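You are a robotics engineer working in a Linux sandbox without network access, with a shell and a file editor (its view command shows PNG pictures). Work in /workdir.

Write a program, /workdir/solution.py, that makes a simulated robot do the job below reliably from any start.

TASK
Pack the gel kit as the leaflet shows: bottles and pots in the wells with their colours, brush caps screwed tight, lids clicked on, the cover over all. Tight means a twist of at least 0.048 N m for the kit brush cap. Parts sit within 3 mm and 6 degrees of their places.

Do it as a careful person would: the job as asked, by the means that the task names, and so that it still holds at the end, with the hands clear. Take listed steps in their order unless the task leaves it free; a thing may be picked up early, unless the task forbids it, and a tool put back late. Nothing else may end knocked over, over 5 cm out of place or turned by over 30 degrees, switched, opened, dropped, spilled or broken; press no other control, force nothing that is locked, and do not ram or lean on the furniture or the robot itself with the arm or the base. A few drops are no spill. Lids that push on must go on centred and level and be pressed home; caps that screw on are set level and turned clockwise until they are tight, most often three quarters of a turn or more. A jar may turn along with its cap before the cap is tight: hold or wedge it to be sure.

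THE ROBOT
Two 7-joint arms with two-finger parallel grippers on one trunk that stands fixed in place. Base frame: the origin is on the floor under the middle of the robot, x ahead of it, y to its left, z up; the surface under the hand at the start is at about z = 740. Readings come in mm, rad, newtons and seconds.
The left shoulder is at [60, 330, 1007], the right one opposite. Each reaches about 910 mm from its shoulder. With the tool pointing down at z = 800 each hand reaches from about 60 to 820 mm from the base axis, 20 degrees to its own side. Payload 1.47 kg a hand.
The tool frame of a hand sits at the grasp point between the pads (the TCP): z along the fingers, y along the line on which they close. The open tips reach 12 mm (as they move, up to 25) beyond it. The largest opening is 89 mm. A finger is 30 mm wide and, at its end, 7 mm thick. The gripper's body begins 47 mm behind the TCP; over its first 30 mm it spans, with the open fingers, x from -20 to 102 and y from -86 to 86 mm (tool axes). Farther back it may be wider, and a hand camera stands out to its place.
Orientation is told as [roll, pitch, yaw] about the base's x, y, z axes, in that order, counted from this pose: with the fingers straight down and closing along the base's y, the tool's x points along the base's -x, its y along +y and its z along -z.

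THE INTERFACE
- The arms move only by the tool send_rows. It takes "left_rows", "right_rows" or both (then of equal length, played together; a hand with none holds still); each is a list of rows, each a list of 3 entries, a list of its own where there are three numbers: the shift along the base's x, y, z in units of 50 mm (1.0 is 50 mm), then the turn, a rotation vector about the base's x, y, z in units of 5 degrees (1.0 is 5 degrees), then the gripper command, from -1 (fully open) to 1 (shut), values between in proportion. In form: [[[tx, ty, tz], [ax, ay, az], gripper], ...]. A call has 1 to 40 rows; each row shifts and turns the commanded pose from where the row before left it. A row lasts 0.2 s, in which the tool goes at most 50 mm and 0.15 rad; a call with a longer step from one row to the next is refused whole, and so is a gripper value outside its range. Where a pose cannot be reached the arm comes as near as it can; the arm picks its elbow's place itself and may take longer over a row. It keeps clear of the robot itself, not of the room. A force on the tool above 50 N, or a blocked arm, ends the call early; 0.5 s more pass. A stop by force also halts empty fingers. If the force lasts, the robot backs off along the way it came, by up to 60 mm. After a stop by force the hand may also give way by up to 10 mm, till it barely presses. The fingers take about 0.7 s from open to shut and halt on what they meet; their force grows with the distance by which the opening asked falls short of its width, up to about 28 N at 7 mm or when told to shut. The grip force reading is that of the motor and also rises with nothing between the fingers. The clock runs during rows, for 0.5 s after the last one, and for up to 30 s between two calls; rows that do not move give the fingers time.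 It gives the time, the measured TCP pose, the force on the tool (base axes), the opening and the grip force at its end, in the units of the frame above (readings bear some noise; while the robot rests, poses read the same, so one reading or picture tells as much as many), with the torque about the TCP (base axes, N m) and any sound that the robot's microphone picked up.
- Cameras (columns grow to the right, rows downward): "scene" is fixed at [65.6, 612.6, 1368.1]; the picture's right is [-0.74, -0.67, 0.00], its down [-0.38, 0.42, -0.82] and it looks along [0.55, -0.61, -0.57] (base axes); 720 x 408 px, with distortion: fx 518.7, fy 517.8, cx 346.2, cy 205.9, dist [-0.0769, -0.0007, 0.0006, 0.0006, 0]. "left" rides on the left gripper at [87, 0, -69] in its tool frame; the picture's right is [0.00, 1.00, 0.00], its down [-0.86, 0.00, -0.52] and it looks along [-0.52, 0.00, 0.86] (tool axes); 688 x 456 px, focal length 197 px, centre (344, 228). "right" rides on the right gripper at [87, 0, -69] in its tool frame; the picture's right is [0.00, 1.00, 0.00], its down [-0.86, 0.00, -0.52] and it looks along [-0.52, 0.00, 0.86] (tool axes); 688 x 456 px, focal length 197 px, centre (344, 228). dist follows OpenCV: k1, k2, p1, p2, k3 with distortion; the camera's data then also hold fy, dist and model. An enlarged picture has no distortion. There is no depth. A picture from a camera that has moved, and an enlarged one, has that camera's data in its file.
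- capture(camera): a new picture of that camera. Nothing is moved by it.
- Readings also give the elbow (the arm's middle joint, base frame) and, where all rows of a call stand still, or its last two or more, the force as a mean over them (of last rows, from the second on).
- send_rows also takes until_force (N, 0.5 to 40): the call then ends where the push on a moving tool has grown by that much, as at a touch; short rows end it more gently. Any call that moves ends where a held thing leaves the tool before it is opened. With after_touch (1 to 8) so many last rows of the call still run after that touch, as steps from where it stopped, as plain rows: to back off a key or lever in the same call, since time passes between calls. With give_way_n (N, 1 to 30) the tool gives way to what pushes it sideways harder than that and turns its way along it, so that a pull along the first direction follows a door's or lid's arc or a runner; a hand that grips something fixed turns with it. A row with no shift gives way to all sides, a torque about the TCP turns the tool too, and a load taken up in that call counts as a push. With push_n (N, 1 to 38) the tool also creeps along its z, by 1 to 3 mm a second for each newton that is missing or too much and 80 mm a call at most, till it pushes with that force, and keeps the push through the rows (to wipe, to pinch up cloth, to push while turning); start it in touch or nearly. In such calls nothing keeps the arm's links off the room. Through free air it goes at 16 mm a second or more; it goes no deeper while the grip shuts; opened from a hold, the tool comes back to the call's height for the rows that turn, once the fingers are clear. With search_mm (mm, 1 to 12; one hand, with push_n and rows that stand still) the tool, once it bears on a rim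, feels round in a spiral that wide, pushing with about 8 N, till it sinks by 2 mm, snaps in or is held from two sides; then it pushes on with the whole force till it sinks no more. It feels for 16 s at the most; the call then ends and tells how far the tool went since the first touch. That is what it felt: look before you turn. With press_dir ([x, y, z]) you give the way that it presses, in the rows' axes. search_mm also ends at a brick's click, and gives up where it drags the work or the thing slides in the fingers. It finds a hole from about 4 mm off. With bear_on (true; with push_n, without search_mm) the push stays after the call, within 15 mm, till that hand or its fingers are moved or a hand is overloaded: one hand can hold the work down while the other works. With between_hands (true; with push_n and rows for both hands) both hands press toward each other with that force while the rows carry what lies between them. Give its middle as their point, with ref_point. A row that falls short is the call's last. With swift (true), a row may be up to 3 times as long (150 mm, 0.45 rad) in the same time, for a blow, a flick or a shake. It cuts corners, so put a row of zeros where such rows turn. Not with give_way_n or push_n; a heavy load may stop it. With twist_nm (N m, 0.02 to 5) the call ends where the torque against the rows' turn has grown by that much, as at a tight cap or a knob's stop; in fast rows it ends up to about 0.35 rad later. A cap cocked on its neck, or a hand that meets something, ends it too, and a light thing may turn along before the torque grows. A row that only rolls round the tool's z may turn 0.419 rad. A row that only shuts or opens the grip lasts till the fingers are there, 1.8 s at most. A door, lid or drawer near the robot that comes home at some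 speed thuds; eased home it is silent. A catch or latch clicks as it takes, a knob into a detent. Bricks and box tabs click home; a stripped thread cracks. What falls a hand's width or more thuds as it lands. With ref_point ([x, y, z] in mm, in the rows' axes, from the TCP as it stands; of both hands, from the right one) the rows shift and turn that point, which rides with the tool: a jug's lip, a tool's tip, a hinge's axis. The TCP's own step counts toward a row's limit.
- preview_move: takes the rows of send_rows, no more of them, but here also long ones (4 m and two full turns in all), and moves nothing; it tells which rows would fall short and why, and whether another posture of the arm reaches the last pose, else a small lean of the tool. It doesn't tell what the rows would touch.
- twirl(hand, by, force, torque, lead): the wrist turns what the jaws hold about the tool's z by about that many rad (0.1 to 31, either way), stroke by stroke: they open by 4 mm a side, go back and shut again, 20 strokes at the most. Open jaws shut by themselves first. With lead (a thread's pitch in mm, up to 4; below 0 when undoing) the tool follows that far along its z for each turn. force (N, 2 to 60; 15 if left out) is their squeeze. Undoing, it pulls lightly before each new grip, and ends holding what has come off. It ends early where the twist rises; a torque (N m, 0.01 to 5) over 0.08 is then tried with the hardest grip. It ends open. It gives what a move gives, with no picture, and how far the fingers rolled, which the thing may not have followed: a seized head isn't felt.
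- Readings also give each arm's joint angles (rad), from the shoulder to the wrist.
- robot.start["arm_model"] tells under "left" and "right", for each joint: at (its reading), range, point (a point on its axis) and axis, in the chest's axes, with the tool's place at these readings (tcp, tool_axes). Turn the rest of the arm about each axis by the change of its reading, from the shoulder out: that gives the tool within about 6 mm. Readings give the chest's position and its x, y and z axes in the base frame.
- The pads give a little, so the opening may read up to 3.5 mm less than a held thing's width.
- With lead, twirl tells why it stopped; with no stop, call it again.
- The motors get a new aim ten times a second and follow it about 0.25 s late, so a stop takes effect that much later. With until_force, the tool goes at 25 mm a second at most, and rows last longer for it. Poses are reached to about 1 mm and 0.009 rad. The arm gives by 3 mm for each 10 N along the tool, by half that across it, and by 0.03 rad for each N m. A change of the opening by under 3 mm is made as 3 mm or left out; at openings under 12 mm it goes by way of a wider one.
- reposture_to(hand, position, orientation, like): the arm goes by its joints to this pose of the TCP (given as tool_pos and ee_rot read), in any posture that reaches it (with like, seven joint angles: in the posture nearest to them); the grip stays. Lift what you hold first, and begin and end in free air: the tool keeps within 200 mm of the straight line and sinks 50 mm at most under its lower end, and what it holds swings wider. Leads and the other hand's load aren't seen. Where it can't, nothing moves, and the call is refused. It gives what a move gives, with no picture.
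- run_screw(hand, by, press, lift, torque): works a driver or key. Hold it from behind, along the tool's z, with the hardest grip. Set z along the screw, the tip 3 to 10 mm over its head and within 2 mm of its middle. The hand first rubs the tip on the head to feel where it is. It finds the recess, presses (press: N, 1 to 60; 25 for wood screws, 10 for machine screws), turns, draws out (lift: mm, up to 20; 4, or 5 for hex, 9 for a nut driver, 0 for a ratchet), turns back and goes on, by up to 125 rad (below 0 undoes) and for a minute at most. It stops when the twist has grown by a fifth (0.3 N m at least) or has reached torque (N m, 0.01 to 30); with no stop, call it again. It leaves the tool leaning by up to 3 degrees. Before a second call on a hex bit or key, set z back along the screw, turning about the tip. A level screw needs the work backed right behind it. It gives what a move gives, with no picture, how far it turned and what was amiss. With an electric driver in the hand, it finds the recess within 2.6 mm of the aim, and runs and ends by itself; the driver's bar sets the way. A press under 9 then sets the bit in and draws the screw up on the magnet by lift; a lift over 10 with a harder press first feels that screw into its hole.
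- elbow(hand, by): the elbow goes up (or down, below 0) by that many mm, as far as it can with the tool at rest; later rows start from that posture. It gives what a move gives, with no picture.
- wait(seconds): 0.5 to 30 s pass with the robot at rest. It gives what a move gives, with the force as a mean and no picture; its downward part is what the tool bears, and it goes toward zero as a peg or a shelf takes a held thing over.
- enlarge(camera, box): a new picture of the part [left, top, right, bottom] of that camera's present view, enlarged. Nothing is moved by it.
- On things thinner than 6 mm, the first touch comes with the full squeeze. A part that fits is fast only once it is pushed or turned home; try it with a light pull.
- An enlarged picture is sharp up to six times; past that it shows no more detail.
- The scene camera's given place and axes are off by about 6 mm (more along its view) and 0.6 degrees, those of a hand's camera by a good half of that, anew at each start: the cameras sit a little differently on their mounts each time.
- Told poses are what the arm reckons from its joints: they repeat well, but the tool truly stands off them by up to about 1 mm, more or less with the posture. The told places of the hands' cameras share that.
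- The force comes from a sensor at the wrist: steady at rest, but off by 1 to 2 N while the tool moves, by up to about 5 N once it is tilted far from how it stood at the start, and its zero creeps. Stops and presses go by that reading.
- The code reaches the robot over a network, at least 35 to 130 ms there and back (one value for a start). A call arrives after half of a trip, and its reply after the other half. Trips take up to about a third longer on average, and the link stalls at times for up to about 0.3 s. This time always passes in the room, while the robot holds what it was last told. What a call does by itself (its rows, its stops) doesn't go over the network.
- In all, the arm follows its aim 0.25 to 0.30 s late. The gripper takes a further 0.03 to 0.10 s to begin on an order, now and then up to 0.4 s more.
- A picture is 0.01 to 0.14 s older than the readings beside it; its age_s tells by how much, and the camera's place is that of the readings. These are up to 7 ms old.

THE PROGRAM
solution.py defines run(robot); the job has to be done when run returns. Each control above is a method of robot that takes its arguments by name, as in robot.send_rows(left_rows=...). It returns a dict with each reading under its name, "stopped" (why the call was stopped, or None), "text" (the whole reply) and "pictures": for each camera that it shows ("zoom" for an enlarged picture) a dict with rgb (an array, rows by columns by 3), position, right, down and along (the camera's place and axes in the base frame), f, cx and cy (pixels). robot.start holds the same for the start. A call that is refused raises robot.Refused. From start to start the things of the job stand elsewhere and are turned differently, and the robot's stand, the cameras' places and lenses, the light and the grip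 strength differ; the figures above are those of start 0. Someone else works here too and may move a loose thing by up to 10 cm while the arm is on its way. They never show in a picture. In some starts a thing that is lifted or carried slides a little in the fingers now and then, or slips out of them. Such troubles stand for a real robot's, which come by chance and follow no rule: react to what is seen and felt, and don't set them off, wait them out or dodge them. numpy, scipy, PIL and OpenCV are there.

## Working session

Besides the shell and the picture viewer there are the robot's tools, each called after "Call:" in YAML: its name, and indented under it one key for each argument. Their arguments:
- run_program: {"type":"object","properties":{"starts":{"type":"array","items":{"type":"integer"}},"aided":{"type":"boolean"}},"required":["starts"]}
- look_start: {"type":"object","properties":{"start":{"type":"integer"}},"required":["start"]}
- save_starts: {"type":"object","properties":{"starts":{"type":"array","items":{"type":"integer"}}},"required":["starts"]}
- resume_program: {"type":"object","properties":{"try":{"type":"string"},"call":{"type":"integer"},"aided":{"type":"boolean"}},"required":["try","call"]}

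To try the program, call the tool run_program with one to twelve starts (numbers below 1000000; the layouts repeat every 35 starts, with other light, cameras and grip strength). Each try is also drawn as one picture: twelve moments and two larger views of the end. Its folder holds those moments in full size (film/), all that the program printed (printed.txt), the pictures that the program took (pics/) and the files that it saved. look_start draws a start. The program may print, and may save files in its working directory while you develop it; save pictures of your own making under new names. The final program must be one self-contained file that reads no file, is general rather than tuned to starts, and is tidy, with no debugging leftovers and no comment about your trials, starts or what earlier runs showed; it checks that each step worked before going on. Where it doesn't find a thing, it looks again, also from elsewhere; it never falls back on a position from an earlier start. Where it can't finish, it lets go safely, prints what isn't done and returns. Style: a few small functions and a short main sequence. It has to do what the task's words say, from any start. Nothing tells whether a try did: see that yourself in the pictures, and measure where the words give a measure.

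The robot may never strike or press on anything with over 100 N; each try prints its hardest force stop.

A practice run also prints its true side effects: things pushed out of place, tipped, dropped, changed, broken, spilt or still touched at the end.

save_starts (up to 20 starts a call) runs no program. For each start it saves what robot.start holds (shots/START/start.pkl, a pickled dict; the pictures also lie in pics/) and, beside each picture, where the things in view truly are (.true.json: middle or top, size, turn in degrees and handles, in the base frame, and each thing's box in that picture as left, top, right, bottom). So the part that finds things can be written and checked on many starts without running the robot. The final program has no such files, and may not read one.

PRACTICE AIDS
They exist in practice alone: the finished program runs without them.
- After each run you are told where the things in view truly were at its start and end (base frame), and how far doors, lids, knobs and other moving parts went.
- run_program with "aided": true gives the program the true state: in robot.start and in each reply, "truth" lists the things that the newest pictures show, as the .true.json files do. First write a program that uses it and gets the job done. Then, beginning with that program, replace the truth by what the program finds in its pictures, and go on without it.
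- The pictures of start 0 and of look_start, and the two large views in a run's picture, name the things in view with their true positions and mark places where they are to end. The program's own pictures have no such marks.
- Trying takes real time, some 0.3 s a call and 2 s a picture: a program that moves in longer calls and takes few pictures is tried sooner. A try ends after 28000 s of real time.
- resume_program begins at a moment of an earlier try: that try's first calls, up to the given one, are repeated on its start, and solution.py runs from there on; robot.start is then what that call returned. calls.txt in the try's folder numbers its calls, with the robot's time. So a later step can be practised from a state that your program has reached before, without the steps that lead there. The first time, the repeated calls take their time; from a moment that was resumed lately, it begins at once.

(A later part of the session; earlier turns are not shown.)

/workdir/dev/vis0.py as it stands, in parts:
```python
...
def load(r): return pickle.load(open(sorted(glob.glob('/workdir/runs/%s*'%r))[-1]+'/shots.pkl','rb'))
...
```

```bash
cd /workdir; cat dev/hook.py dev/build.sh dev/lg.sh dev/tr.py dev/load.py dev/ed.py; ls runs tmp; nproc
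```

```text
# ================================================================ development logging (not in the final program)
import pickle as _pickle, time as _time, traceback as _tb
_KN={globals()[n]:n.lower() for n in 'BOTTLE CAP POT LID BLOCK BOARD COVER RACK REST LEAFLET TRAY'.split()}
class _D: log=None; n=0; truth=None; views={}; events=[]; quiet=0; clock=0; bench=None; peak=0
def _f(v,n=1): return '('+' '.join('%.*f'%(n,x) for x in np.ravel(v))+')'
def _L(*a): print(*a,file=_D.log,flush=True)
def _P(T):
    tilt=np.degrees(np.arccos(np.clip(T[2,2],-1,1)))
    return _f(T[:3,3])+' y%.1f t%.1f'%(heading(T[:,2]) if 45<tilt<135 else heading(T[:,0]),tilt)
def _N(t): return t.colour+' '+_KN[t.kind]
def _T(t):
    if not _D.truth: return ''
    mid=apply(t.pose,(t.kind.skin.min(0)+t.kind.skin.max(0))/2)
    k=min(_D.truth,key=lambda k:norm(mid-k['centre'])); e=mid-k['centre']
    return ' | truth %s err %s yaw %s tilt %s'%(k['name'],_f(e),k['yaw'],k['tilt']) if norm(e)<25 else ' | no truth near'
_KNOWN=('tool_pos','ee_rot','_force','mean force','_torque','finger_gap','joint angles','_elbow','chest ','clock','joints allow','truth','picture')
class _Robot:
    def __init__(s,r): s.r=r; s.start=r.start; s.Refused=r.Refused
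    def __getattr__(s,name):
        def call(**k):
            _D.n+=1
            try: r=getattr(s.r,name)(**k)
            except s.r.Refused as e: _L('  #%d %s REFUSED %s'%(_D.n,name,e)); raise
            _D.clock=r.get('clock',_D.clock)
            if name in('enlarge','capture'): _D.truth=r.get('truth'); return r
            ex=[l.split('; the commanded pose now')[0].replace('the force on the tool changed by as much as was asked','touch')[:200] for l in r['text'].split('\n') if l and not any(x in l.split(':')[0] for x in _KNOWN)]
            side='left' if 'left_rows' in k or k.get('hand')=='left' else 'right'
            if name=='preview_move':
                if 'fall short' in r['text']: _L('  #%d preview'%_D.n,side,r['text'][:300])
                return r
            _L('  #%d t%.0f %s %s%s'%(_D.n,_D.clock,side[0],name if name!='send_rows' else len(k[side+'_rows']),''.join(' '+x[0] for x in k if x in('until_force','twist_nm'))),_f(r[side+'_tool_pos']),_f(np.degrees(r[side+'_ee_rot'])),'F',_f(r[side+'_force']),'T',_f(r[side+'_torque'],3),'gap',r[side+'_finger_gap'],'q',_f(np.degrees(r[side+'_joint angles'][4:]),0),*ex)
            return r
        return call
def _wrap(name,before=None,after=None,quiet=False):
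    f=globals()[name]
    def g(*a,**k):
        if before and not _D.quiet: _L(name,before(*a,**k))
        _D.quiet+=quiet; t=_time.time()
        try: r=f(*a,**k)
        except Setback as e:
            _L('!! %s: %s'%(name,e)); raise
        finally: _D.quiet-=quiet
        if after and not _D.quiet: _L(name,after(r,*a,**k),*(['%.1fs'%(_time.time()-t)] if quiet else []))
        return r
    globals()[name]=g
_view=Hand.view
def _v(self,target,half):
    v=_view(self,target,half); v.id=_D.n
    _D.views[v.id]=dict(side=self.side,mount=self.mount_error,white=self.white,tool=self.pose,gap=self.gap,truth=_D.truth,things=[(_KN[t.kind],t.colour,t.pose,t.seat and t.seat.name) for t in _D.bench.things()],load=self.load and _KN[self.load.kind],hold=self.hold)
    _L('  #%d view'%v.id,self.side[0],_f(self.pose[:3,3],2),_f(self.angles(self.pose)),'bend %.2f slack %.0f'%(self.bend(self.pose),self.slack(self.pose))); return v
Hand.view=_v
_bi=Bench.__init__
def _b(self,robot): _bi(self,robot); _D.bench=self
Bench.__init__=_b
def _ev(tag,views,kind,guess,result,score):
    _D.events.append(dict(tag=tag,views=[v.id for v in views],kind=_KN[kind],guess=guess,pose=result,score=score))
    return '%s %.2f moved %s %s'%(_KN[kind],score,_f(difference(guess,result)[0],2),_f(difference(guess,result)[1]))
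_wrap('adjust',after=lambda r,views,kind,guess,spread,*a,**k:('~' if spread[4]>=3 else '')+_ev('adjust',views,kind,guess,r[1],r[0]))
_wrap('settle',after=lambda r,views,thing,guesses,*a:_ev('settle',views,thing.kind,guesses[0],r[1],r[0]))
_wrap('spot_tray',after=lambda r,v:'%.2f %s'%(r[0],_P(r[1])))
_wrap('calibrate',after=lambda r,b,h:'%s %s %s white %s tray %s'%(h.side,_f(h.mount_error[:3,3]),_f(difference(np.eye(4),h.mount_error)[1],2),_f(h.white,2),_P(b.tray.pose)))
_wrap('find_leaflet',after=lambda r,b,v:_P(b.leaflet.pose),quiet=True)
def _ident(r,b,views,upset):
    _D.events.append(dict(tag='identify',views=[v.id for v in views],upset=upset,things=[(_KN[t.kind],t.colour,t.pose,t.seat and t.seat.name) for t in b.things()]))
    _D.truth=[t for v in views for t in _D.views[v.id]['truth'] or []]
    return ''.join('\n    %s %s%s'%(_N(t),_P(t.pose),_T(t)) for t in b.parts if not t.seat)
_wrap('identify',after=_ident,quiet=True)
_wrap('confirm',after=lambda r,b,v,t,*a:_N(t)+' '+_P(t.pose)+_T(t))
_wrap('label_signs',after=lambda r,v,b:_f(r,2))
_wrap('find_label',after=lambda r,b,t:_N(t)+' '+_P(t.pose)+_T(t))
def _plan(p,b,parts,seat):
    part=p.part
    g=part.pose@p.grasp
    return '%s %.1f %s grasp %s %s open %.0f hold %s -> %s'%(_N(part),p.cost,p.hand.side,_f(g[:3,3]),_f(p.hand.angles(g),0),p.opening,_f(p.hold[:3,3]),p.seat.name or 'spot '+_P(b.tray.pose@p.seat.pose))
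_wrap('plan_for',after=_plan,quiet=True)
def _hold(r,b,h,v):
    h.load.pose=h.pose@h.hold; return _f(h.hold[:3,3],2)+' at '+_P(h.load.pose)+_T(h.load)
_wrap('check_hold',after=_hold)
_wrap('check_tray',after=lambda r,*a:_P(r))
_wrap('deliver',before=lambda b,s:'==== '+s.name+' t%.0f call %d'%(_D.clock,_D.n))
for _n in 'pick put insert screw press survey let_go'.split(): _wrap(_n,before=lambda *a,**k:'')
_wrap('travel'); _wrap('look')
_run=run
def run(robot):
    _D.log=open('log.txt','w'); t=_time.time(); c=_time.process_time()
    try: globals().get('_main',_run)(_Robot(robot))
    except Exception: _L(_tb.format_exc()); print(_tb.format_exc()[-700:])
    finally: _pickle.dump(dict(views=_D.views,events=_D.events),open('trace.pkl','wb'))
    print('clock %.0f wall %.0f cpu %.0f calls %d'%(_D.clock,_time.time()-t,_time.process_time()-c,_D.n))
#!/bin/bash
# build.sh [final | extra.py]
cd /workdir
if [ "$1" = final ]; then cat src/*.py > solution.py; else cat src/*.py dev/hook.py $1 > solution.py; fi
python -m py_compile solution.py && wc -l solution.py
#!/bin/bash
# lg.sh RUN pattern nlines [occurrence]
f=$(ls -d /workdir/runs/$1)/log.txt; n=$(grep -n "$2" $f | sed -n ${4:-1}p | cut -d: -f1)
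tail -n +$n $f | grep -v "^adjust ~\|^adjust tray\|^    " | head -$3 | sed 's/ T ([^)]*)//; s/stopped in row//; s/ (left hand)//; s/ (right hand)//; s/| truth [a-z ]* err/| err/' | cut -c1-${W:-165}
exec(open('/workdir/dev/load.py').read())
sys.path.insert(0,'/workdir/dev')
from mont import mont
NK={v:k for k,v in KN.items()}
class Run:
    def __init__(s,name):
        s.d=sorted(glob.glob('/workdir/runs/'+name))[-1]; t=pickle.load(open(s.d+'/trace.pkl','rb')); s.meta,s.events=t['views'],t['events']
        s.files=dict(zip(sorted(s.meta),sorted(glob.glob(s.d+'/pics/*_zoom.png'))[-len(s.meta):]))
    def view(s,i):
        m=s.meta[i]; p=json.load(open(s.files[i][:-3]+'json')); p['rgb']=cv2.imread(s.files[i])[:,:,::-1]
        v=View(p,m['mount'],m['white'],[(m['tool'],x) for x in fingers(round(m['gap']))]); v.rgb=p['rgb']; v.id=i; return v
    def things(s,i): return [Thing(NK[k],c,T,seat) for k,c,T,seat in s.meta[i]['things']]
def draw(im,v,kind,T,col=(0,255,0),solids=()):
    P,_=outline(v,kind,T); W=apply(T,P); seen=v.shows(W,solids)
    for p,s in zip(v.pixels(W),seen): cv2.circle(im,tuple(np.rint(p*16).astype(int).clip(-99999,99999)),20 if s else 10,col if s else (0,0,255),-1,cv2.LINE_AA,4)
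def canvas(v,gain=1.5):
    im=np.clip(v.rgb[:,:,::-1]*gain,0,255).astype('u1').copy(); cv2.putText(im,str(v.id),(5,25),0,0.8,(0,255,255),2); return im
if __name__=='__main__':
    r=Run(sys.argv[1]); ims=[]
    for i in map(int,sys.argv[4:]):
        v=r.view(i); im=canvas(v); last={}
        for e in r.events:
            if i in e['views']:
                if e['tag']=='identify':
                    for k,c,T,_ in e['things']: draw(im,v,NK[k],T)
                elif e['views'][-1]==i and (e['kind'] not in last or e['tag']=='settle' or e['score']>last[e['kind']]['score']+.1): last[e['kind']]=e
        for e in last.values(): draw(im,v,NK[e['kind']],e['pose'])
        ims.append(im)
    mont(ims,'/workdir/tmp/a.png',int(sys.argv[2]),float(sys.argv[3]))
import glob,pickle,time,sys,json,os
for f in sorted(glob.glob('/workdir/src/*.py')): exec(compile(open(f).read(),f,'exec'))
np.set_printoptions(linewidth=200,suppress=True,precision=2)
KN={globals()[n]:n.lower() for n in 'BOTTLE CAP POT LID BLOCK BOARD COVER RACK REST LEAFLET TRAY'.split()}
def sub(f,a,b,n=1):
    import glob
    p=glob.glob(f'/workdir/src/{f}*.py')[0] if len(f)==1 else '/workdir/'+f
    s=open(p).read(); assert s.count(a)>=1,(f,a); assert n!=1 or s.count(a)==1,('many',f,a); open(p,'w').write(s.replace(a,b))
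def func(f,name,new):
    import glob,re
    p=glob.glob(f'/workdir/src/{f}*.py')[0]; s=open(p).read()
    m=re.search(r'^( *)def %s\('%name,s,re.M); assert m,name; ind=m.group(1)
    e=re.search(r'\n\n+(?= {0,%d}\S)'%len(ind),s[m.start():]); end=m.start()+e.start() if e else len(s.rstrip('\n'))
    t=s[:m.start()]+new.strip('\n')+s[end:] if new.strip() else s[:m.start()].rstrip('\n')+s[end:]
    open(p,'w').write(t)
runs:
003_start0
004_start0
005_start0
006_start0
007_start0
008_start0
009_start10
009_start17
009_start31
009_start8
010_start12
010_start13
010_start16
010_start20
010_start23
010_start28
010_start3
010_start33
010_start4
010_start6
010_start7
010_start9
011_start3
012_start0
012_start10
013_start0
013_start10
013_start17

tmp:
a.png
b.png
c1.py
c2.py
cal0.pkl
cal1.pkl
d1.py
g1.py
g2.py
l1.py
l2.py
lab.py
lay.py
lay2.py
m0.png
m1.png
o0.png
o1.png
o1.txt
o2.png
o2.txt
ortho.py
p1.py
s1.py
s2.py
s3.py
sh.py
t1.py
t2.py
t3.py
t4.py
t5.py
t6.py
tf.py
tray0.pkl
vis1.py
x1.py
2
```

View /workdir/start0/pics/000_scene.png

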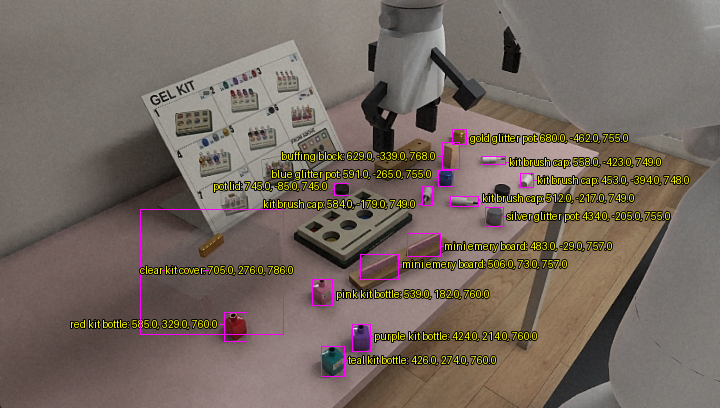

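```bash
cd /workdir; grep -n "^!!\|====" runs/013_start0/log.txt | cut -c1-120; dev/lg.sh 013_start0 "==== left emery" 48
```

```text
76:deliver ==== red bottle t99 call 68
131:deliver ==== pink bottle t147 call 95
188:deliver ==== purple bottle t187 call 124
232:deliver ==== teal bottle t225 call 147
287:deliver ==== cap on the red bottle t263 call 174
354:deliver ==== cap on the pink bottle t381 call 221
427:deliver ==== cap on the purple bottle t499 call 270
524:deliver ==== cap on the teal bottle t631 call 333
626:deliver ==== gold pot t764 call 397
661:deliver ==== silver pot t793 call 415
702:deliver ==== blue pot t822 call 435
769:deliver ==== lid on the gold pot t864 call 463
817:deliver ==== lid on the silver pot t917 call 494
877:deliver ==== lid on the blue pot t984 call 533
926:deliver ==== left emery board t1032 call 565
982:!! insert: the part does not go in
983:!! put: the part does not go in
999:!! deliver: the part does not go in
1039:deliver ==== right emery board t1149 call 657
1101:!! insert: the part does not go in
1102:!! put: the part does not go in
1137:!! confirm: a part is not where it was seen
1138:!! put: a part is not where it was seen
1139:!! deliver: the part does not go in
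1177:deliver ==== buffing block t1302 call 769
1189:!! pick: the fingers did not close on the part
1190:!! deliver: the fingers did not close on the part
1228:deliver ==== left emery board t1378 call 816
1229:!! plan_for: no part for it is in sight and in reach
1230:!! deliver: no part for it is in sight and in reach
1266:deliver ==== right emery board t1435 call 854
1267:!! plan_for: no part for it is in sight and in reach
1268:!! deliver: no part for it is in sight and in reach
deliver ==== left emery board t1032 call 565
plan_for rose board 4.8 right grasp (482.7 -29.1 787.0) (0 -0 257) open 16 hold (-0.0 0.0 30.0) -> left emery board 0.1s
pick 
  #567 t1036 r 11 (482.6 -29.9 843.4) (0.2 0.1 -102.9) F (-1.0 0.3 0.3) gap 14.4 q (9 47 -48)
  #568 t1036 r 1 (482.5 -30.1 843.5) (0.2 0.1 -103.0) F (-0.9 0.5 0.0) gap 14.4 q (9 47 -48)
  #569 view r (482.66 -29.14 843.49) (0.2 0.1 257.0) bend 0.72 slack 199
adjust board 0.88 moved (0.09 0.61 0.00) (0.0 0.0 -0.1)
settle board 0.42 moved (-1.41 -6.89 0.00) (0.0 0.0 -0.1)
confirm rose board (481.3 -36.0 757.0) y-13.1 t90.0 | err (-1.7 -7.0 -0.0) yaw -103.0 tilt 0
  #570 t1038 r 1 (481.5 -36.6 841.8) (-0.1 -0.3 -103.0) F (-0.8 0.2 -0.1) gap 14.4 q (8 47 -48)
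  #571 t1041 r 14 u (481.2 -36.5 786.4) (-0.1 -0.3 -103.0) F (-0.5 0.3 0.0) gap 14.4 q (11 39 -50)
  #572 t1042 r 1 (481.1 -36.4 786.5) (-0.1 -0.3 -103.0) F (-0.7 0.4 0.0) gap 3.6 q (11 39 -50)
  #573 t1043 r 2 (481.3 -36.5 841.8) (-0.1 -0.3 -102.9) F (-0.7 0.2 0.1) gap 3.2 q (8 47 -48)
put 
  #575 t1046 r 10 (583.8 48.1 828.0) (-0.1 0.3 -90.8) F (-0.4 -0.1 -0.2) gap 3.2 q (12 59 -60)
  #576 view r (583.93 48.69 827.26) (-0.1 0.2 269.2) bend 0.85 slack 75
adjust board 0.85 moved (-0.06 -0.08 -0.01) (-0.0 -0.0 -0.0)
check_hold (-0.08 -0.06 29.96) at (583.8 48.7 797.3) y-0.8 t90.1 | err (-0.2 -7.3 -0.7) yaw -91.0 tilt 1
check_tray (630.5 0.3 739.6) y-0.4 t0.0
  #577 t1047 r 1 (582.8 47.0 815.7) (0.3 -0.1 -90.2) F (-0.8 0.2 0.0) gap 3.2 q (11 57 -60)
  #578 view r (582.70 47.51 814.76) (0.1 -0.2 269.7) bend 0.84 slack 77
adjust board 0.75 moved (0.21 -0.12 -0.01) (-0.0 0.0 0.0)
check_hold (-0.20 0.15 29.97) at (582.9 47.2 784.8) y-0.3 t89.9 | err (-0.1 -7.8 -0.2) yaw -90.0 tilt 1
check_tray (630.4 0.2 739.7) y-0.4 t0.0
  #579 t1048 r 1 (582.6 46.9 814.0) (-0.3 0.2 -90.3) F (-0.6 0.4 0.1) gap 3.2 q (12 58 -61)
insert 
  #580 t1050 r 18 u (583.2 47.1 808.1) (-0.2 0.3 -90.3) F (-0.8 0.2 0.4) gap 3.2 q (12 57 -61)  8: touch
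  #581 t1051 r 2 (583.3 47.3 814.0) (-0.2 0.2 -90.3) F (-0.8 0.4 -0.4) gap 3.2 q (12 58 -60)
  #582 t1053 r 18 u (583.6 47.5 808.1) (-0.2 0.3 -90.3) F (-1.2 -0.1 0.7) gap 3.2 q (12 57 -60)  7: touch
  #583 t1054 r 2 (582.6 48.1 813.7) (-0.2 0.2 -90.3) F (-0.7 -0.1 -0.3) gap 3.2 q (12 58 -60)
  #584 t1056 r 18 u (583.2 48.1 808.0) (-0.2 0.2 -90.3) F (-1.1 0.0 0.6) gap 3.2 q (12 57 -60)  7: touch
  #585 t1058 r 2 (582.3 47.4 814.1) (-0.2 0.2 -90.3) F (-0.6 -0.1 0.0) gap 3.2 q (11 58 -60)
  #586 t1060 r 18 u (582.1 48.3 808.1) (-0.2 0.3 -90.3) F (-0.8 0.1 0.6) gap 3.2 q (11 57 -60)  7: touch
  #587 t1061 r 2 (582.0 46.5 813.4) (-0.3 0.2 -90.3) F (-0.6 0.4 -0.4) gap 3.2 q (11 57 -60)
  #588 t1063 r 18 u (581.9 47.0 807.9) (-0.3 0.3 -90.3) F (-1.3 0.4 0.6) gap 3.2 q (11 57 -60)  7: touch
  #589 t1064 r 2 (582.1 46.6 814.4) (-0.2 0.2 -90.3) F (-1.2 0.1 -0.6) gap 3.2 q (11 57 -60)
  #590 t1066 r 18 u (582.2 46.5 807.9) (-0.2 0.2 -90.3) F (-1.0 0.1 0.4) gap 3.2 q (11 57 -60)  7: touch
  #591 t1067 r 2 (583.1 45.9 813.9) (-0.2 0.2 -90.3) F (-0.8 0.2 -0.4) gap 3.2 q (11 57 -60)
  #592 t1069 r 18 u (583.4 46.0 808.0) (-0.2 0.3 -90.3) F (-0.9 0.2 0.6) gap 3.2 q (11 57 -60)  7: touch
  #593 t1070 r 2 (584.1 46.6 813.4) (-0.3 0.2 -90.3) F (-0.8 0.2 -0.4) gap 3.2 q (11 58 -60)
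  #594 t1072 r 18 u (584.6 46.8 808.9) (-0.2 0.2 -90.3) F (-1.0 0.2 0.2) gap 3.2 q (11 57 -60)  7: touch
  #595 t1073 r 2 (583.3 48.0 813.4) (-0.2 0.2 -90.3) F (-1.0 0.3 -0.2) gap 3.2 q (11 58 -60)
  #596 t1075 r 18 u (583.7 48.2 808.0) (-0.2 0.3 -90.3) F (-1.1 0.1 0.6) gap 3.2 q (11 57 -60)  8: touch
  #597 t1076 r 2 (582.7 48.8 814.4) (-0.2 0.2 -90.3) F (-0.8 0.2 -0.5) gap 3.2 q (10 58 -60)
  #598 t1078 r 18 u (583.3 49.0 808.1) (-0.3 0.3 -90.3) F (-0.8 0.2 0.3) gap 3.2 q (10 57 -60)  7: touch
  #599 t1080 r 2 (581.5 48.7 813.3) (-0.2 0.2 -90.3) F (-0.8 0.2 -0.1) gap 3.2 q (10 57 -59)
  #600 t1081 r 18 u (581.3 48.3 809.0) (-0.2 0.2 -90.3) F (-0.7 0.3 0.1) gap 3.2 q (10 57 -59)  6: touch
  #601 t1082 r 2 (580.9 46.9 813.4) (-0.2 0.2 -90.3) F (-0.5 0.6 -0.6) gap 3.2 q (10 57 -59)
```

```bash
cd /workdir; grep -n "^!!" runs/013_start10/log.txt runs/013_start17/log.txt | cut -c1-140; python - <<'E'
import json,glob
for s in (0,):
    t=json.load(open(f'shots/{s}/pics/000_scene.true.json')) if glob.glob(f'shots/{s}/pics/000_scene.true.json') else None
    print(json.dumps(t)[:3000])
E
```

```text
runs/013_start10/log.txt:237:!! pick: the fingers did not close on the part
runs/013_start10/log.txt:238:!! deliver: the fingers did not close on the part
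runs/013_start10/log.txt:415:!! pick: the part slipped out of the fingers
runs/013_start10/log.txt:416:!! deliver: the part slipped out of the fingers
runs/013_start10/log.txt:474:!! look: no hand has room there
runs/013_start10/log.txt:475:!! find_label: no hand has room there
runs/013_start10/log.txt:476:!! deliver: no hand has room there
runs/013_start10/log.txt:531:!! look: no hand has room there
runs/013_start10/log.txt:532:!! find_label: no hand has room there
runs/013_start10/log.txt:533:!! deliver: no hand has room there
runs/013_start10/log.txt:606:!! find_label: the bottle's label can't be seen
runs/013_start10/log.txt:607:!! deliver: the bottle's label can't be seen
runs/013_start17/log.txt:353:!! confirm: a part is not where it was seen
runs/013_start17/log.txt:354:!! pick: a part is not where it was seen
runs/013_start17/log.txt:355:!! deliver: a part is not where it was seen
runs/013_start17/log.txt:817:!! pick: the fingers did not close on the part
runs/013_start17/log.txt:818:!! deliver: the fingers did not close on the part
runs/013_start17/log.txt:1093:!! insert: the part does not go in
runs/013_start17/log.txt:1094:!! put: the part does not go in
runs/013_start17/log.txt:1110:!! deliver: the part does not go in
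runs/013_start17/log.txt:1221:!! pick: the fingers did not close on the part
runs/013_start17/log.txt:1222:!! deliver: the fingers did not close on the part
runs/013_start17/log.txt:1272:!! pick: the part slipped out of the fingers
runs/013_start17/log.txt:1273:!! deliver: the part slipped out of the fingers
{"time_s": 0.0, "things": [{"name": "red kit bottle", "centre": [585.0, 329.0, 760.0], "size": [26.0, 26.0, 40.0], "yaw": 0.0, "tilt": 0, "foot_top_z": [740.0, 780.0], "box": [224, 312, 247, 341]}, {"name": "pink kit bottle", "centre": [539.0, 182.0, 760.0], "size": [26.0, 26.0, 40.0], "yaw": -94.0, "tilt": 0, "foot_top_z": [740.0, 780.0], "box": [312, 279, 332, 305]}, {"name": "purple kit bottle", "centre": [424.0, 214.0, 760.0], "size": [26.0, 26.0, 40.0], "yaw": 140.0, "tilt": 0, "foot_top_z": [740.0, 780.0], "box": [352, 324, 370, 351]}, {"name": "teal kit bottle", "centre": [426.0, 274.0, 760.0], "size": [26.0, 26.0, 40.0], "yaw": -95.0, "tilt": 0, "foot_top_z": [740.0, 780.0], "box": [321, 346, 344, 376]}, {"name": "gold glitter pot", "centre": [680.0, -462.0, 755.0], "size": [32.0, 32.0, 30.0], "yaw": -138.0, "tilt": 0, "foot_top_z": [740.0, 770.0], "box": [452, 129, 466, 144]}, {"name": "silver glitter pot", "centre": [434.0, -205.0, 755.0], "size": [32.0, 32.0, 30.0], "yaw": 15.0, "tilt": 0, "foot_top_z": [740.0, 770.0], "box": [485, 207, 503, 226]}, {"name": "blue glitter pot", "centre": [591.0, -265.0, 755.0], "size": [32.0, 32.0, 30.0], "yaw": -81.0, "tilt": 0, "foot_top_z": [740.0, 770.0], "box": [438, 170, 453, 186]}, {"name": "buffing block", "centre": [629.0, -339.0, 768.0], "size": [24.0, 24.0, 55.0], "yaw": 86.0, "tilt": 0, "foot_top_z": [740.0, 795.0], "box": [442, 142, 459, 169]}, {"name": "mini emery board", "centre": [506.0, 73.0, 757.0], "size":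 [80.0, 4.0, 26.0], "yaw": -103.0, "tilt": 0, "foot_top_z": [744.0, 770.0], "box": [360, 254, 398, 279]}, {"name": "mini emery board", "centre": [483.0, -29.0, 757.0], "size": [80.0, 4.0, 26.0], "yaw": -103.0, "tilt": 0, "foot_top_z": [744.0, 770.0], "box": [407, 233, 440, 256]}, {"name": "clear kit cover", "centre": [705.0, 276.0, 786.0], "size": [204.0, 134.0, 92.0], "yaw": 101.0, "tilt": 0, "foot_top_z": [740.0, 832.0], "box": [140, 209, 283, 334]}, {"name": "kit brush cap", "centre": [453.0, -394.0, 748.0], "size": [18.0, 18.0, 59.0], "yaw": -172.0, "tilt": 90, "foot_top_z": [737.0, 760.0], "box": [520, 173, 533, 187]}, {"name": "kit brush cap", "centre": [512.0, -217.0, 749.0], "size": [18.0, 18.0, 59.0], "yaw": 120.0, "tilt": 90, "foot_top_z": [736.0, 761.0], "box": [450, 196, 478, 206]}, {"name": "kit brush cap", "centre": [558.0, -423.0, 749.0], "size": [18.0, 18.0, 59.0], "yaw": -44.0, "tilt": 90, "foot_top_z": [737.0, 760.0], "box": [481, 156, 505, 164]}, {"name": "kit brush cap", "centre": [584.0, -179.0, 749.0], "size": [18.0, 18.0, 59.0], "yaw": -155.0, "tilt": 90, "foot_top_z": [737.0, 760.0], "box": [422, 186, 432, 205]}, {"name": "pot lid", "centre": [745.0, -85.0, 745.0], "size": [35.0, 35.0, 11.0], "yaw": 34.0, "tilt": 0, "foot_top_z": [740.0, 751.0], "box": [334, 183, 349, 195]}]}
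```

```bash
cd /workdir; sed -n '228,238p;405,416p' runs/013_start10/log.txt | sed 's/ T ([^)]*)//' | cut -c1-220; echo; sed -n '1212,1222p;1260,1273p' runs/013_start17/log.txt | sed 's/ T ([^)]*)//' | cut -c1-220; ls runs/013_start17; grep -h "heard" runs/013*/log.txt | sed 's/.*heard/heard/' | sort | uniq -c
```

```text
  #137 t204 l 8 (269.1 384.0 839.6) (0.1 -10.1 164.2) F (0.0 0.2 -0.2) gap 88.8 q (9 55 -34)
  #138 t206 l 1 (269.2 383.9 839.6) (0.0 -10.0 164.2) F (-0.2 0.1 0.3) gap 38.1 q (9 55 -34)
  #139 view l (269.68 383.99 839.17) (0.0 -10.0 164.2) bend 0.81 slack 449
adjust bottle 0.68 moved (-0.35 0.15 -0.00) (-0.0 0.0 -0.1)
settle bottle 0.52 moved (-0.35 0.15 -0.00) (-0.0 0.0 -0.1)
confirm purple bottle (268.7 384.4 740.0) y74.0 t0.0 | truth purple kit bottle err (0.7 0.4 -0.0) yaw -16.0 tilt 0
  #140 t207 l 1 (269.4 384.0 840.5) (0.0 -10.0 164.2) F (0.1 0.2 -0.2) gap 38.1 q (9 55 -34)
  #141 t210 l 14 u (269.2 384.0 785.8) (0.0 -10.0 164.2) F (-0.2 0.1 0.0) gap 38.1 q (9 39 -32)
  #142 t211 l 1 (269.1 383.9 785.7) (0.0 -10.0 163.7) F (-0.1 0.4 0.1) gap 18.0 q (9 39 -33)
!! pick: the fingers did not close on the part
!! deliver: the fingers did not close on the part
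  #234 t362 r 32 (260.3 321.2 836.8) (0.2 0.2 -109.7) F (-0.5 0.0 -0.1) gap 88.8 q (43 74 -15)
  #235 t363 r 1 (260.1 321.1 836.8) (0.2 0.2 -109.7) F (-0.4 -0.1 0.0) gap 38.4 q (43 74 -15)
  #236 view r (259.51 321.21 836.84) (0.2 0.1 250.3) bend 0.91 slack 39
adjust bottle 0.73 moved (0.05 0.14 -0.00) (0.0 0.0 1.6)
settle bottle 0.50 moved (-1.45 0.14 -0.00) (0.0 0.0 1.6)
confirm purple bottle (257.9 322.2 740.0) y72.0 t0.0 | truth purple kit bottle err (-1.1 -0.8 -0.0) yaw -20.0 tilt 0
  #237 t364 r 1 (258.7 322.3 838.3) (-0.4 -0.1 -107.9) F (-0.1 -0.1 -0.2) gap 38.4 q (43 75 -17)
  #238 t368 r 14 u (258.3 322.8 783.9) (-0.5 -0.1 -107.9) F (-0.1 -0.5 0.2) gap 38.4 q (23 63 -10)
  #239 t370 r 1 (258.8 322.7 784.2) (-0.5 -0.1 -108.0) F (-0.1 -0.3 0.0) gap 26.1 q (23 63 -10)
  #240 t371 r 2 (258.2 322.5 838.9) (-0.4 -0.1 -107.9) F (-0.2 -0.2 -0.3) gap 18.3 q (25 70 -10)
!! pick: the part slipped out of the fingers
!! deliver: the part slipped out of the fingers

  #778 t1299 r 12 (215.0 -205.9 840.7) (0.0 -30.1 -143.8) F (0.8 0.4 -0.3) gap 12.9 q (43 93 -44)
  #779 t1300 r 1 (215.0 -205.7 840.8) (-0.1 -30.0 -143.8) F (0.8 0.4 -0.3) gap 36.0 q (43 93 -44)
  #780 view r (213.89 -205.40 841.03) (-0.0 -30.1 216.1) bend 0.94 slack 379
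adjust block 0.90 moved (-1.21 -0.97 -0.00) (0.0 0.0 0.4)
settle block 0.64 moved (-1.21 0.53 -0.00) (0.0 0.0 0.4)
confirm peach block (209.4 -207.9 767.3) y36.3 t0.0 | truth buffing block err (-1.6 1.1 -0.7) yaw 36.0 tilt 0
  #781 t1302 r 1 (215.0 -205.8 841.6) (-0.1 -30.0 -143.8) F (0.8 0.3 -0.3) gap 36.0 q (43 94 -44)
  #782 t1305 r 14 u (214.3 -206.8 787.8) (-0.1 -30.0 -143.8) F (0.9 0.4 -0.3) gap 36.0 q (51 86 -44)
  #783 t1307 r 1 (214.3 -206.8 787.9) (-0.1 -30.0 -143.8) F (0.8 0.4 -0.2) gap 18.8 q (51 86 -44)
!! pick: the fingers did not close on the part
!! deliver: the fingers did not close on the part
plan_for rose board 4.1 right grasp (409.1 -301.3 787.0) (0 -0 181) open 16 hold (0.0 0.0 30.0) -> left emery board 0.0s
pick 
  #825 t1367 r 13 (409.3 -302.7 841.8) (0.0 0.0 -179.5) F (0.8 1.1 -0.1) gap 88.8 q (68 80 -46)
  #826 t1369 r 1 (409.2 -302.8 841.9) (0.0 0.1 -179.5) F (0.8 0.9 0.0) gap 15.5 q (68 80 -46)
  #827 view r (408.24 -302.05 842.16) (0.1 0.0 180.4) bend 0.63 slack 364
adjust board 0.89 moved (1.16 0.53 -0.00) (0.0 0.0 -0.2)
settle board 0.54 moved (-0.34 2.03 -0.00) (0.0 0.0 -0.2)
confirm rose board (408.8 -299.3 757.0) y-89.6 t90.0 | truth mini emery board err (0.8 0.7 4.0) yaw -180.0 tilt 0
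  #828 t1370 r 1 (409.8 -299.3 842.0) (0.1 0.1 -179.5) F (0.9 0.7 0.0) gap 15.5 q (68 80 -45)
  #829 t1373 r 14 u (410.6 -299.9 787.8) (0.0 0.1 -179.5) F (1.0 0.8 0.0) gap 15.5 q (77 74 -47)
  #830 t1374 r 1 (410.6 -299.9 787.8) (0.0 0.1 -179.5) F (0.9 0.9 0.0) gap 3.6 q (77 74 -47)
  #831 t1375 r 2 (410.1 -299.4 842.8) (0.0 0.1 -179.5) F (0.8 0.9 0.0) gap 0.0 q (68 80 -45)
!! pick: the part slipped out of the fingers
!! deliver: the part slipped out of the fingers
calls.txt
film
film.png
log.txt
pics
printed.txt
solution.py
trace.pkl
      6 heard: snap
```

```bash
cd /workdir; dev/lg.sh 013_start0 "==== cap on the red" 68 | grep -v "^adjust\|^settle"; grep -n " t$\| t (" runs/013_start0/log.txt | cut -c1-260 | head -12
```

```text
deliver ==== cap on the red bottle t263 call 174
plan_for white cap 9.8 right grasp (528.4 -207.2 772.0) (0 -30 210) open 29 hold (-8.5 0.0 31.9) -> cap on the red bottle 0.8s
pick 
  #175 t269 l 26 (299.8 450.6 1018.6) (-0.1 20.1 179.9) F (0.0 -0.2 -0.1) gap 35.3 q (-45 87 16)
  #177 t274 r 16 (528.6 -207.0 826.7) (0.5 -30.0 -150.9) F (-1.2 1.1 -0.4) gap 35.3 q (37 94 -39)
  #178 t275 r 1 (528.6 -206.6 827.1) (0.5 -29.9 -150.9) F (-1.3 1.2 -0.3) gap 29.2 q (37 94 -39)
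  #179 view r (528.36 -205.79 827.30) (0.5 -30.0 209.1) bend 0.99 slack 106
confirm white cap (507.3 -219.3 748.6) y29.8 t90.0 | err (-0.8 0.0 -0.3) yaw 120.0 tilt 90
  #180 t276 r 1 (527.8 -208.7 827.1) (-0.1 -30.0 -150.0) F (-1.2 1.4 -0.3) gap 29.2 q (37 94 -40)
  #181 t279 r 14 u (527.5 -208.7 772.0) (-0.1 -30.1 -150.1) F (-1.0 1.0 -0.5) gap 29.2 q (40 89 -40)
  #182 t280 r 1 (527.7 -208.7 772.2) (-0.1 -30.1 -150.1) F (-0.9 0.9 -0.2) gap 16.7 q (40 89 -40)
  #183 t281 r 2 (527.2 -208.7 827.4) (-0.1 -30.1 -150.1) F (-1.2 1.1 -0.6) gap 16.7 q (37 94 -40)
put 
  #185 t286 r 19 (661.2 52.2 858.3) (-0.1 60.1 -120.4) F (-1.8 -1.8 -0.2) gap 16.7 q (123 50 -117)
  #186 view r (661.40 53.45 858.19) (-0.1 60.0 239.5) bend 0.47 slack 167
check_hold (-8.67 0.22 31.94) at (673.3 73.5 834.7) y59.6 t0.1 | err (0.2 0.4 -0.8) yaw -149.0 tilt 0
check_tray (629.5 0.9 740.0) y-0.3 t0.0
  #187 t287 r 1 (657.1 51.7 846.4) (-0.1 60.0 -120.3) F (-1.9 -2.0 0.0) gap 16.7 q (125 50 -118)
  #188 view r (657.64 52.65 847.00) (-0.1 60.0 239.6) bend 0.47 slack 169
check_hold (-8.63 0.23 31.89) at (669.6 72.7 823.6) y59.7 t0.2 | err (0.5 0.6 -0.9) yaw -149.0 tilt 0
check_tray (629.7 0.9 740.1) y-0.3 t0.0
  #189 t288 r 1 (657.2 51.4 845.3) (-0.1 60.0 -120.4) F (-2.0 -2.0 -0.1) gap 16.7 q (125 51 -118)
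insert 
  #190 t294 r 28 u (658.1 51.3 808.6) (-0.1 60.0 -120.4) F (-1.7 -1.7 0.6) gap 16.7 q (129 52 -122)  28: touch
  #191 t295 r 1 (658.1 51.2 808.5) (-0.1 60.0 -120.4) F (-1.6 -1.8 0.1) gap 25.9 q (129 52 -122)
  #192 t297 r 2 (657.1 51.5 863.5) (-0.1 60.0 -120.4) F (-1.9 -2.1 0.1) gap 25.9 q (123 50 -117)
  #193 view r (657.60 52.49 863.90) (-0.2 60.0 239.5) bend 0.47 slack 171
confirm white cap (670.2 72.1 786.5) y65.8 t0.0 | err (0.1 0.1 0.0) yaw -149.0 tilt 0
screw 
  #194 t304 r 25 (301.2 -450.2 1019.9) (0.1 19.9 -179.7) F (-0.1 -0.5 0.0) gap 25.9 q (-39 81 9)
  #195 t311 r reposture_to (300.3 -450.3 1020.4) (0.1 19.9 179.9) F (0.0 -0.4 0.1) gap 25.9 q (12 66 -39)
  #197 t316 l 22 (670.4 71.8 862.8) (-0.1 0.0 -143.1) F (-0.1 0.1 0.4) gap 35.3 q (34 72 44)
  #198 t317 l 1 (670.1 72.1 862.3) (-0.1 0.0 -143.1) F (-0.3 0.2 0.3) gap 28.8 q (34 72 44)
  #199 view l (670.16 71.63 862.59) (-0.1 -0.0 216.9) bend 0.91 slack 53
confirm white cap (669.8 71.1 786.5) y65.8 t0.0 | err (-0.3 -0.9 0.0) yaw -149.0 tilt 0
  #200 t318 l 1 (670.1 72.1 862.4) (-0.1 0.0 -142.6) F (-0.2 0.0 0.1) gap 28.8 q (34 72 44)
  #201 t321 l 9 u (670.0 72.3 827.8) (-0.1 0.0 -142.6) F (-0.1 0.2 0.0) gap 28.8 q (35 68 43)
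  #202 t322 l 1 (670.0 72.3 827.8) (-0.1 0.0 -142.6) F (-0.4 0.4 0.2) gap 16.7 q (35 68 43)
  #203 t328 l 24 t (670.5 71.8 827.7) (-0.1 0.1 97.4) F (0.9 1.3 0.0) gap 16.7 q (17 63 -69)
  #204 t329 l 1 (670.5 71.8 827.7) (-0.1 0.1 97.5) F (-0.2 0.6 -0.1) gap 28.8 q (17 63 -69)
  #205 t334 l 24 (669.5 71.8 827.4) (0.2 0.1 -142.7) F (-0.4 0.5 0.1) gap 28.8 q (35 67 43)
  #206 t335 l 1 (669.5 72.1 827.7) (0.2 0.1 -142.7) F (-0.7 0.6 0.6) gap 16.7 q (35 67 43)
  #207 t341 l 24 t (670.2 72.1 828.1) (0.0 0.0 97.2) F (0.0 0.5 0.0) gap 16.7 q (18 63 -69)
  #208 t342 l 1 (670.3 72.1 828.2) (0.0 0.0 97.2) F (-0.1 0.4 0.1) gap 28.8 q (18 63 -69)
  #209 t348 l 24 (670.0 72.3 827.8) (0.3 0.1 -142.6) F (-0.2 0.4 0.3) gap 28.8 q (36 67 43)
  #210 t348 l 1 (670.0 72.4 827.9) (0.3 0.1 -142.6) F (-0.3 0.7 0.5) gap 16.7 q (36 67 43)
  #211 t355 l 24 t (669.8 71.6 827.2) (0.0 0.0 97.3) F (-0.3 0.2 -0.3) gap 16.7 q (18 63 -69)
  #212 t356 l 1 (669.9 71.6 827.3) (0.0 0.1 97.3) F (-0.2 0.4 -0.1) gap 28.8 q (18 63 -69)
  #213 t361 l 24 (670.2 72.6 828.2) (0.2 0.1 -142.5) F (-0.2 0.4 0.1) gap 28.8 q (36 68 43)
  #214 t362 l 1 (670.6 71.8 828.4) (0.3 0.1 -142.5) F (0.0 0.1 1.0) gap 16.7 q (36 68 43)
  #215 t368 l 24 t (669.9 71.6 827.4) (0.3 0.1 97.2) F (-1.4 -0.6 0.2) gap 16.7 q (18 63 -69)
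  #216 t369 l 1 (669.9 71.7 827.3) (0.3 0.1 97.2) F (-0.2 0.4 0.1) gap 28.8 q (18 63 -69)
  #217 t374 l 24 (669.9 71.7 827.3) (0.2 0.0 -142.7) F (-0.5 0.2 0.0) gap 28.8 q (36 68 43)
  #218 t376 l 1 (669.9 71.6 827.8) (0.3 0.0 -142.8) F (-0.2 0.2 0.1) gap 16.7 q (36 67 43)
  #219 t379 l 24 t (670.0 71.9 827.7) (0.3 -0.1 165.8) F (-0.1 0.5 0.0) gap 16.7 q (29 66 -6)  11: the torque grew by the amount asked; the commanded pose is now the
  #220 t380 l 1 (669.8 71.8 827.5) (0.3 -0.1 165.8) F (-0.2 0.5 0.0) gap 28.8 q (29 66 -6)
  #221 t381 l 2 (670.3 72.1 867.7) (0.2 -0.2 165.8) F (-0.6 0.4 -0.1) gap 28.8 q (27 70 -4)
deliver ==== cap on the pink bottle t381 call 221
plan_for white cap 10.1 right grasp (449.1 -369.7 768.2) (0 60 98) open 29 hold (-2.5 0.0 34.9) -> cap on the pink bottle 0.7s
pick 
335:  #203 t328 l 24 t (670.5 71.8 827.7) (-0.1 0.1 97.4) F (0.9 1.3 0.0) T (0.020 -0.120 0.010) gap 16.7 q (17 63 -69)
339:  #207 t341 l 24 t (670.2 72.1 828.1) (0.0 0.0 97.2) F (0.0 0.5 0.0) T (-0.040 -0.030 0.000) gap 16.7 q (18 63 -69)
343:  #211 t355 l 24 t (669.8 71.6 827.2) (0.0 0.0 97.3) F (-0.3 0.2 -0.3) T (-0.040 -0.020 0.000) gap 16.7 q (18 63 -69)
347:  #215 t368 l 24 t (669.9 71.6 827.4) (0.3 0.1 97.2) F (-1.4 -0.6 0.2) T (-0.060 0.080 0.010) gap 16.7 q (18 63 -69)
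351:  #219 t379 l 24 t (670.0 71.9 827.7) (0.3 -0.1 165.8) F (-0.1 0.5 0.0) T (-0.070 -0.020 -0.010) gap 16.7 q (29 66 -6) stopped in row 11 (left hand): the torque grew by the amount asked; the commanded pose is now the measured one
408:  #252 t445 l 24 t (670.0 23.8 826.7) (0.2 0.0 93.8) F (-0.5 0.3 0.2) T (-0.010 -0.090 0.000) gap 16.7 q (1 66 -60)
412:  #256 t459 l 24 t (670.2 23.8 826.6) (0.4 -0.1 93.7) F (-0.6 1.2 0.1) T (0.080 -0.070 0.000) gap 16.7 q (1 66 -60)
416:  #260 t472 l 24 t (669.7 23.6 826.8) (0.1 0.1 93.7) F (-1.0 1.0 0.2) T (0.020 -0.010 0.000) gap 16.7 q (2 65 -61)
420:  #264 t486 l 24 t (669.7 23.8 827.0) (0.0 -0.3 93.8) F (-0.5 1.2 -0.2) T (0.000 -0.080 0.000) gap 16.7 q (0 65 -60)
424:  #268 t497 l 24 t (669.9 23.4 827.1) (0.2 0.2 163.4) F (-0.4 0.3 0.1) T (-0.010 -0.070 -0.010) gap 17.3 q (11 65 5) stopped in row 11 (left hand): the torque grew by the amount asked; the commanded pose is now the measured one
505:  #315 t578 r 24 t (670.0 -25.1 827.3) (-0.1 -0.2 146.6) F (-1.1 0.6 -0.1) T (0.020 -0.110 -0.010) gap 16.7 q (-5 65 62)
509:  #319 t591 r 24 t (670.6 -25.4 827.2) (-0.3 -0.1 146.8) F (-1.5 1.2 -0.1) T (-0.030 -0.110 -0.010) gap 16.7 q (-5 65 62)
```

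```bash
cd /workdir; for k in 1 2 3; do dev/lg.sh 013_start0 "^press" 22 $k | grep "^  #" | sed -n '2,13p' | cut -c1-125; echo; done; cat runs/013_start0/calls.txt | sed -n '217,221p' | cut -c1-200
```

```text
  #484 t905 l 22 (625.7 73.6 847.6) (-0.1 -0.1 155.8) F (-0.1 0.6 0.4) gap 28.8 q (12 58 -7)
  #485 t906 l 1 (625.4 73.4 848.6) (-0.1 -0.1 155.8) F (-0.5 0.8 0.4) gap 14.0 q (12 59 -7)
  #486 t910 l 14 u (625.1 73.2 812.5) (-0.1 -0.2 155.8) F (-0.3 0.6 0.7) gap 14.0 q (12 54 -7)  14: touch
  #487 t910 l 1 (625.3 73.0 812.3) (-0.1 -0.1 155.8) F (-0.8 0.8 3.1) gap 14.0 q (12 54 -7)
  #488 t911 l 1 (626.1 72.5 812.0) (-0.1 0.0 155.8) F (-2.2 1.0 6.3) gap 14.0 q (12 54 -7)
  #489 t912 l 1 (626.4 72.5 811.9) (0.0 0.1 155.8) F (-2.6 1.2 8.4) gap 14.0 q (12 54 -7)
  #490 t913 l 1 (626.6 72.3 811.8) (0.0 0.0 155.8) F (-3.8 1.6 10.1) gap 14.0 q (12 54 -7)
  #491 t914 l 1 (626.6 72.3 811.7) (0.0 0.2 155.7) F (-4.3 1.2 12.6) gap 14.0 q (12 54 -7)
  #492 t915 l 1 (626.7 72.5 811.7) (0.0 0.2 155.8) F (-5.7 1.9 15.6) gap 14.0 q (13 54 -7)
  #493 t916 l 1 (626.3 72.6 810.7) (0.0 0.1 155.7) F (-7.7 2.6 18.1) gap 14.0 q (13 54 -7) heard: snap
  #494 t917 l 2 (623.5 74.0 850.7) (-0.1 -0.1 155.4) F (-0.5 0.7 0.1) gap 14.0 q (11 58 -7)
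  #495 t926 l 22 (299.8 450.0 1020.3) (0.2 20.0 -179.9) F (-0.1 0.7 0.3) gap 14.0 q (-25 71 -4)

  #524 t973 l 23 (624.0 25.2 848.1) (0.2 0.1 151.6) F (-0.5 0.5 0.4) gap 14.0 q (11 61 -6)
  #525 t974 l 1 (623.6 25.4 847.9) (0.2 0.1 151.6) F (-0.6 0.6 0.2) gap 14.0 q (11 61 -6)
  #526 t977 l 14 u (624.0 25.5 812.6) (0.2 0.1 151.6) F (-0.5 1.0 1.0) gap 14.0 q (11 56 -6)  14: touch
  #527 t978 l 1 (624.2 25.4 812.4) (0.2 0.2 151.6) F (-1.3 1.3 3.1) gap 14.0 q (11 56 -6)
  #528 t979 l 1 (624.5 25.2 812.3) (0.2 0.2 151.6) F (-2.2 1.9 5.8) gap 14.0 q (11 56 -6)
  #529 t980 l 1 (625.0 25.1 811.9) (0.2 0.3 151.6) F (-2.7 1.7 8.3) gap 14.0 q (11 56 -6)
  #530 t981 l 1 (625.4 25.0 811.8) (0.2 0.3 151.6) F (-3.2 1.9 9.8) gap 14.0 q (11 56 -6)
  #531 t982 l 1 (625.5 24.7 811.6) (0.2 0.4 151.6) F (-4.7 2.6 13.8) gap 14.0 q (11 56 -6)
  #532 t982 l 1 (625.1 24.7 810.8) (0.2 0.3 151.6) F (-6.8 4.2 16.1) gap 14.0 q (11 56 -6) heard: snap
  #533 t984 l 2 (623.2 26.3 852.4) (-0.4 -0.3 151.6) F (-0.5 0.5 0.3) gap 14.0 q (10 62 -5)
  #534 t990 l 22 (299.2 450.6 1020.1) (0.3 20.1 -179.7) F (-0.2 0.5 0.2) gap 14.0 q (-25 71 -4)
  #536 t996 r 23 (815.2 -296.3 828.3) (-0.1 19.9 179.7) F (0.1 0.0 0.1) gap 43.6 q (29 43 -11)

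  #555 t1021 r 1 (622.9 -23.4 847.6) (-0.1 0.1 -151.5) F (-0.5 -0.1 -0.3) gap 14.4 q (20 62 -11)
  #556 t1024 r 14 u (623.5 -23.1 812.3) (-0.1 0.1 -151.5) F (-0.8 0.0 0.4) gap 14.4 q (21 58 -11)  14: touch
  #557 t1025 r 1 (623.7 -22.7 812.2) (0.0 0.2 -151.7) F (-0.4 -0.4 2.5) gap 14.4 q (21 58 -11)
  #558 t1026 r 1 (624.1 -23.0 812.2) (-0.1 0.2 -151.7) F (-2.7 -1.1 5.5) gap 14.4 q (21 58 -11)
  #559 t1027 r 1 (624.1 -23.0 812.1) (0.0 0.4 -151.7) F (-2.5 -1.5 8.0) gap 14.4 q (21 58 -11)
  #560 t1028 r 1 (624.3 -23.1 812.0) (0.0 0.4 -151.7) F (-3.6 -2.1 10.8) gap 14.4 q (21 58 -11)
  #561 t1029 r 1 (624.5 -23.1 811.9) (0.0 0.4 -151.7) F (-4.4 -2.5 12.6) gap 14.4 q (21 58 -11)
  #562 t1030 r 1 (624.8 -23.1 811.7) (0.0 0.4 -151.7) F (-6.1 -3.3 15.6) gap 14.4 q (21 58 -11)
  #563 t1030 r 1 (625.0 -23.1 811.5) (0.0 0.4 -151.7) F (-7.8 -4.1 18.4) gap 14.4 q (21 58 -11)
  #564 t1031 r 1 (624.9 -23.2 810.4) (0.0 0.3 -151.7) F (-9.9 -5.0 20.9) gap 14.4 q (21 58 -11) heard: snap
  #565 t1032 r 2 (622.2 -21.6 847.6) (0.0 -0.2 -151.2) F (-0.7 0.0 0.0) gap 14.4 q (19 63 -10)
  #567 t1036 r 11 (482.6 -29.9 843.4) (0.2 0.1 -102.9) F (-1.0 0.3 0.3) gap 14.4 q (9 47 -48)

217 374.5 s send_rows
218 375.8 s send_rows
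219 378.9 s send_rows
220 380.0 s send_rows
221 381.1 s send_rows
```

```bash
cd /workdir; cat > solution.py <<'E'
import numpy as np
def run(robot):
    g=1-2*9/88.7; out=[]
    for i in range(45):
        r=robot.send_rows(left_rows=[[[0,0,0],[0,0,-0.6],g],[[0,0,0],[0,0,0],g],[[0,0,0],[0,0,0],g]])
        cap=[t for t in r.get('truth') or [] if 'cap' in t['name'] and t['centre'][2]>775]
        out.append('%.1f:%.3f'%(np.degrees(r['left_ee_rot'][2]),r['left_torque'][2])+''.join(l for l in r['text'].splitlines() if l.startswith('heard')))
        if i%5==4:
            t=robot.capture(camera='left').get('truth'); out.append(str([(x['name'][:3],x['yaw'],x['centre'][2]) for x in t if abs(x['centre'][0]-670)<5 and abs(x['centre'][1]-72)<5]))
    print(' '.join(out)); print(r['text'][:900])
E
```

```text
(no output)
```

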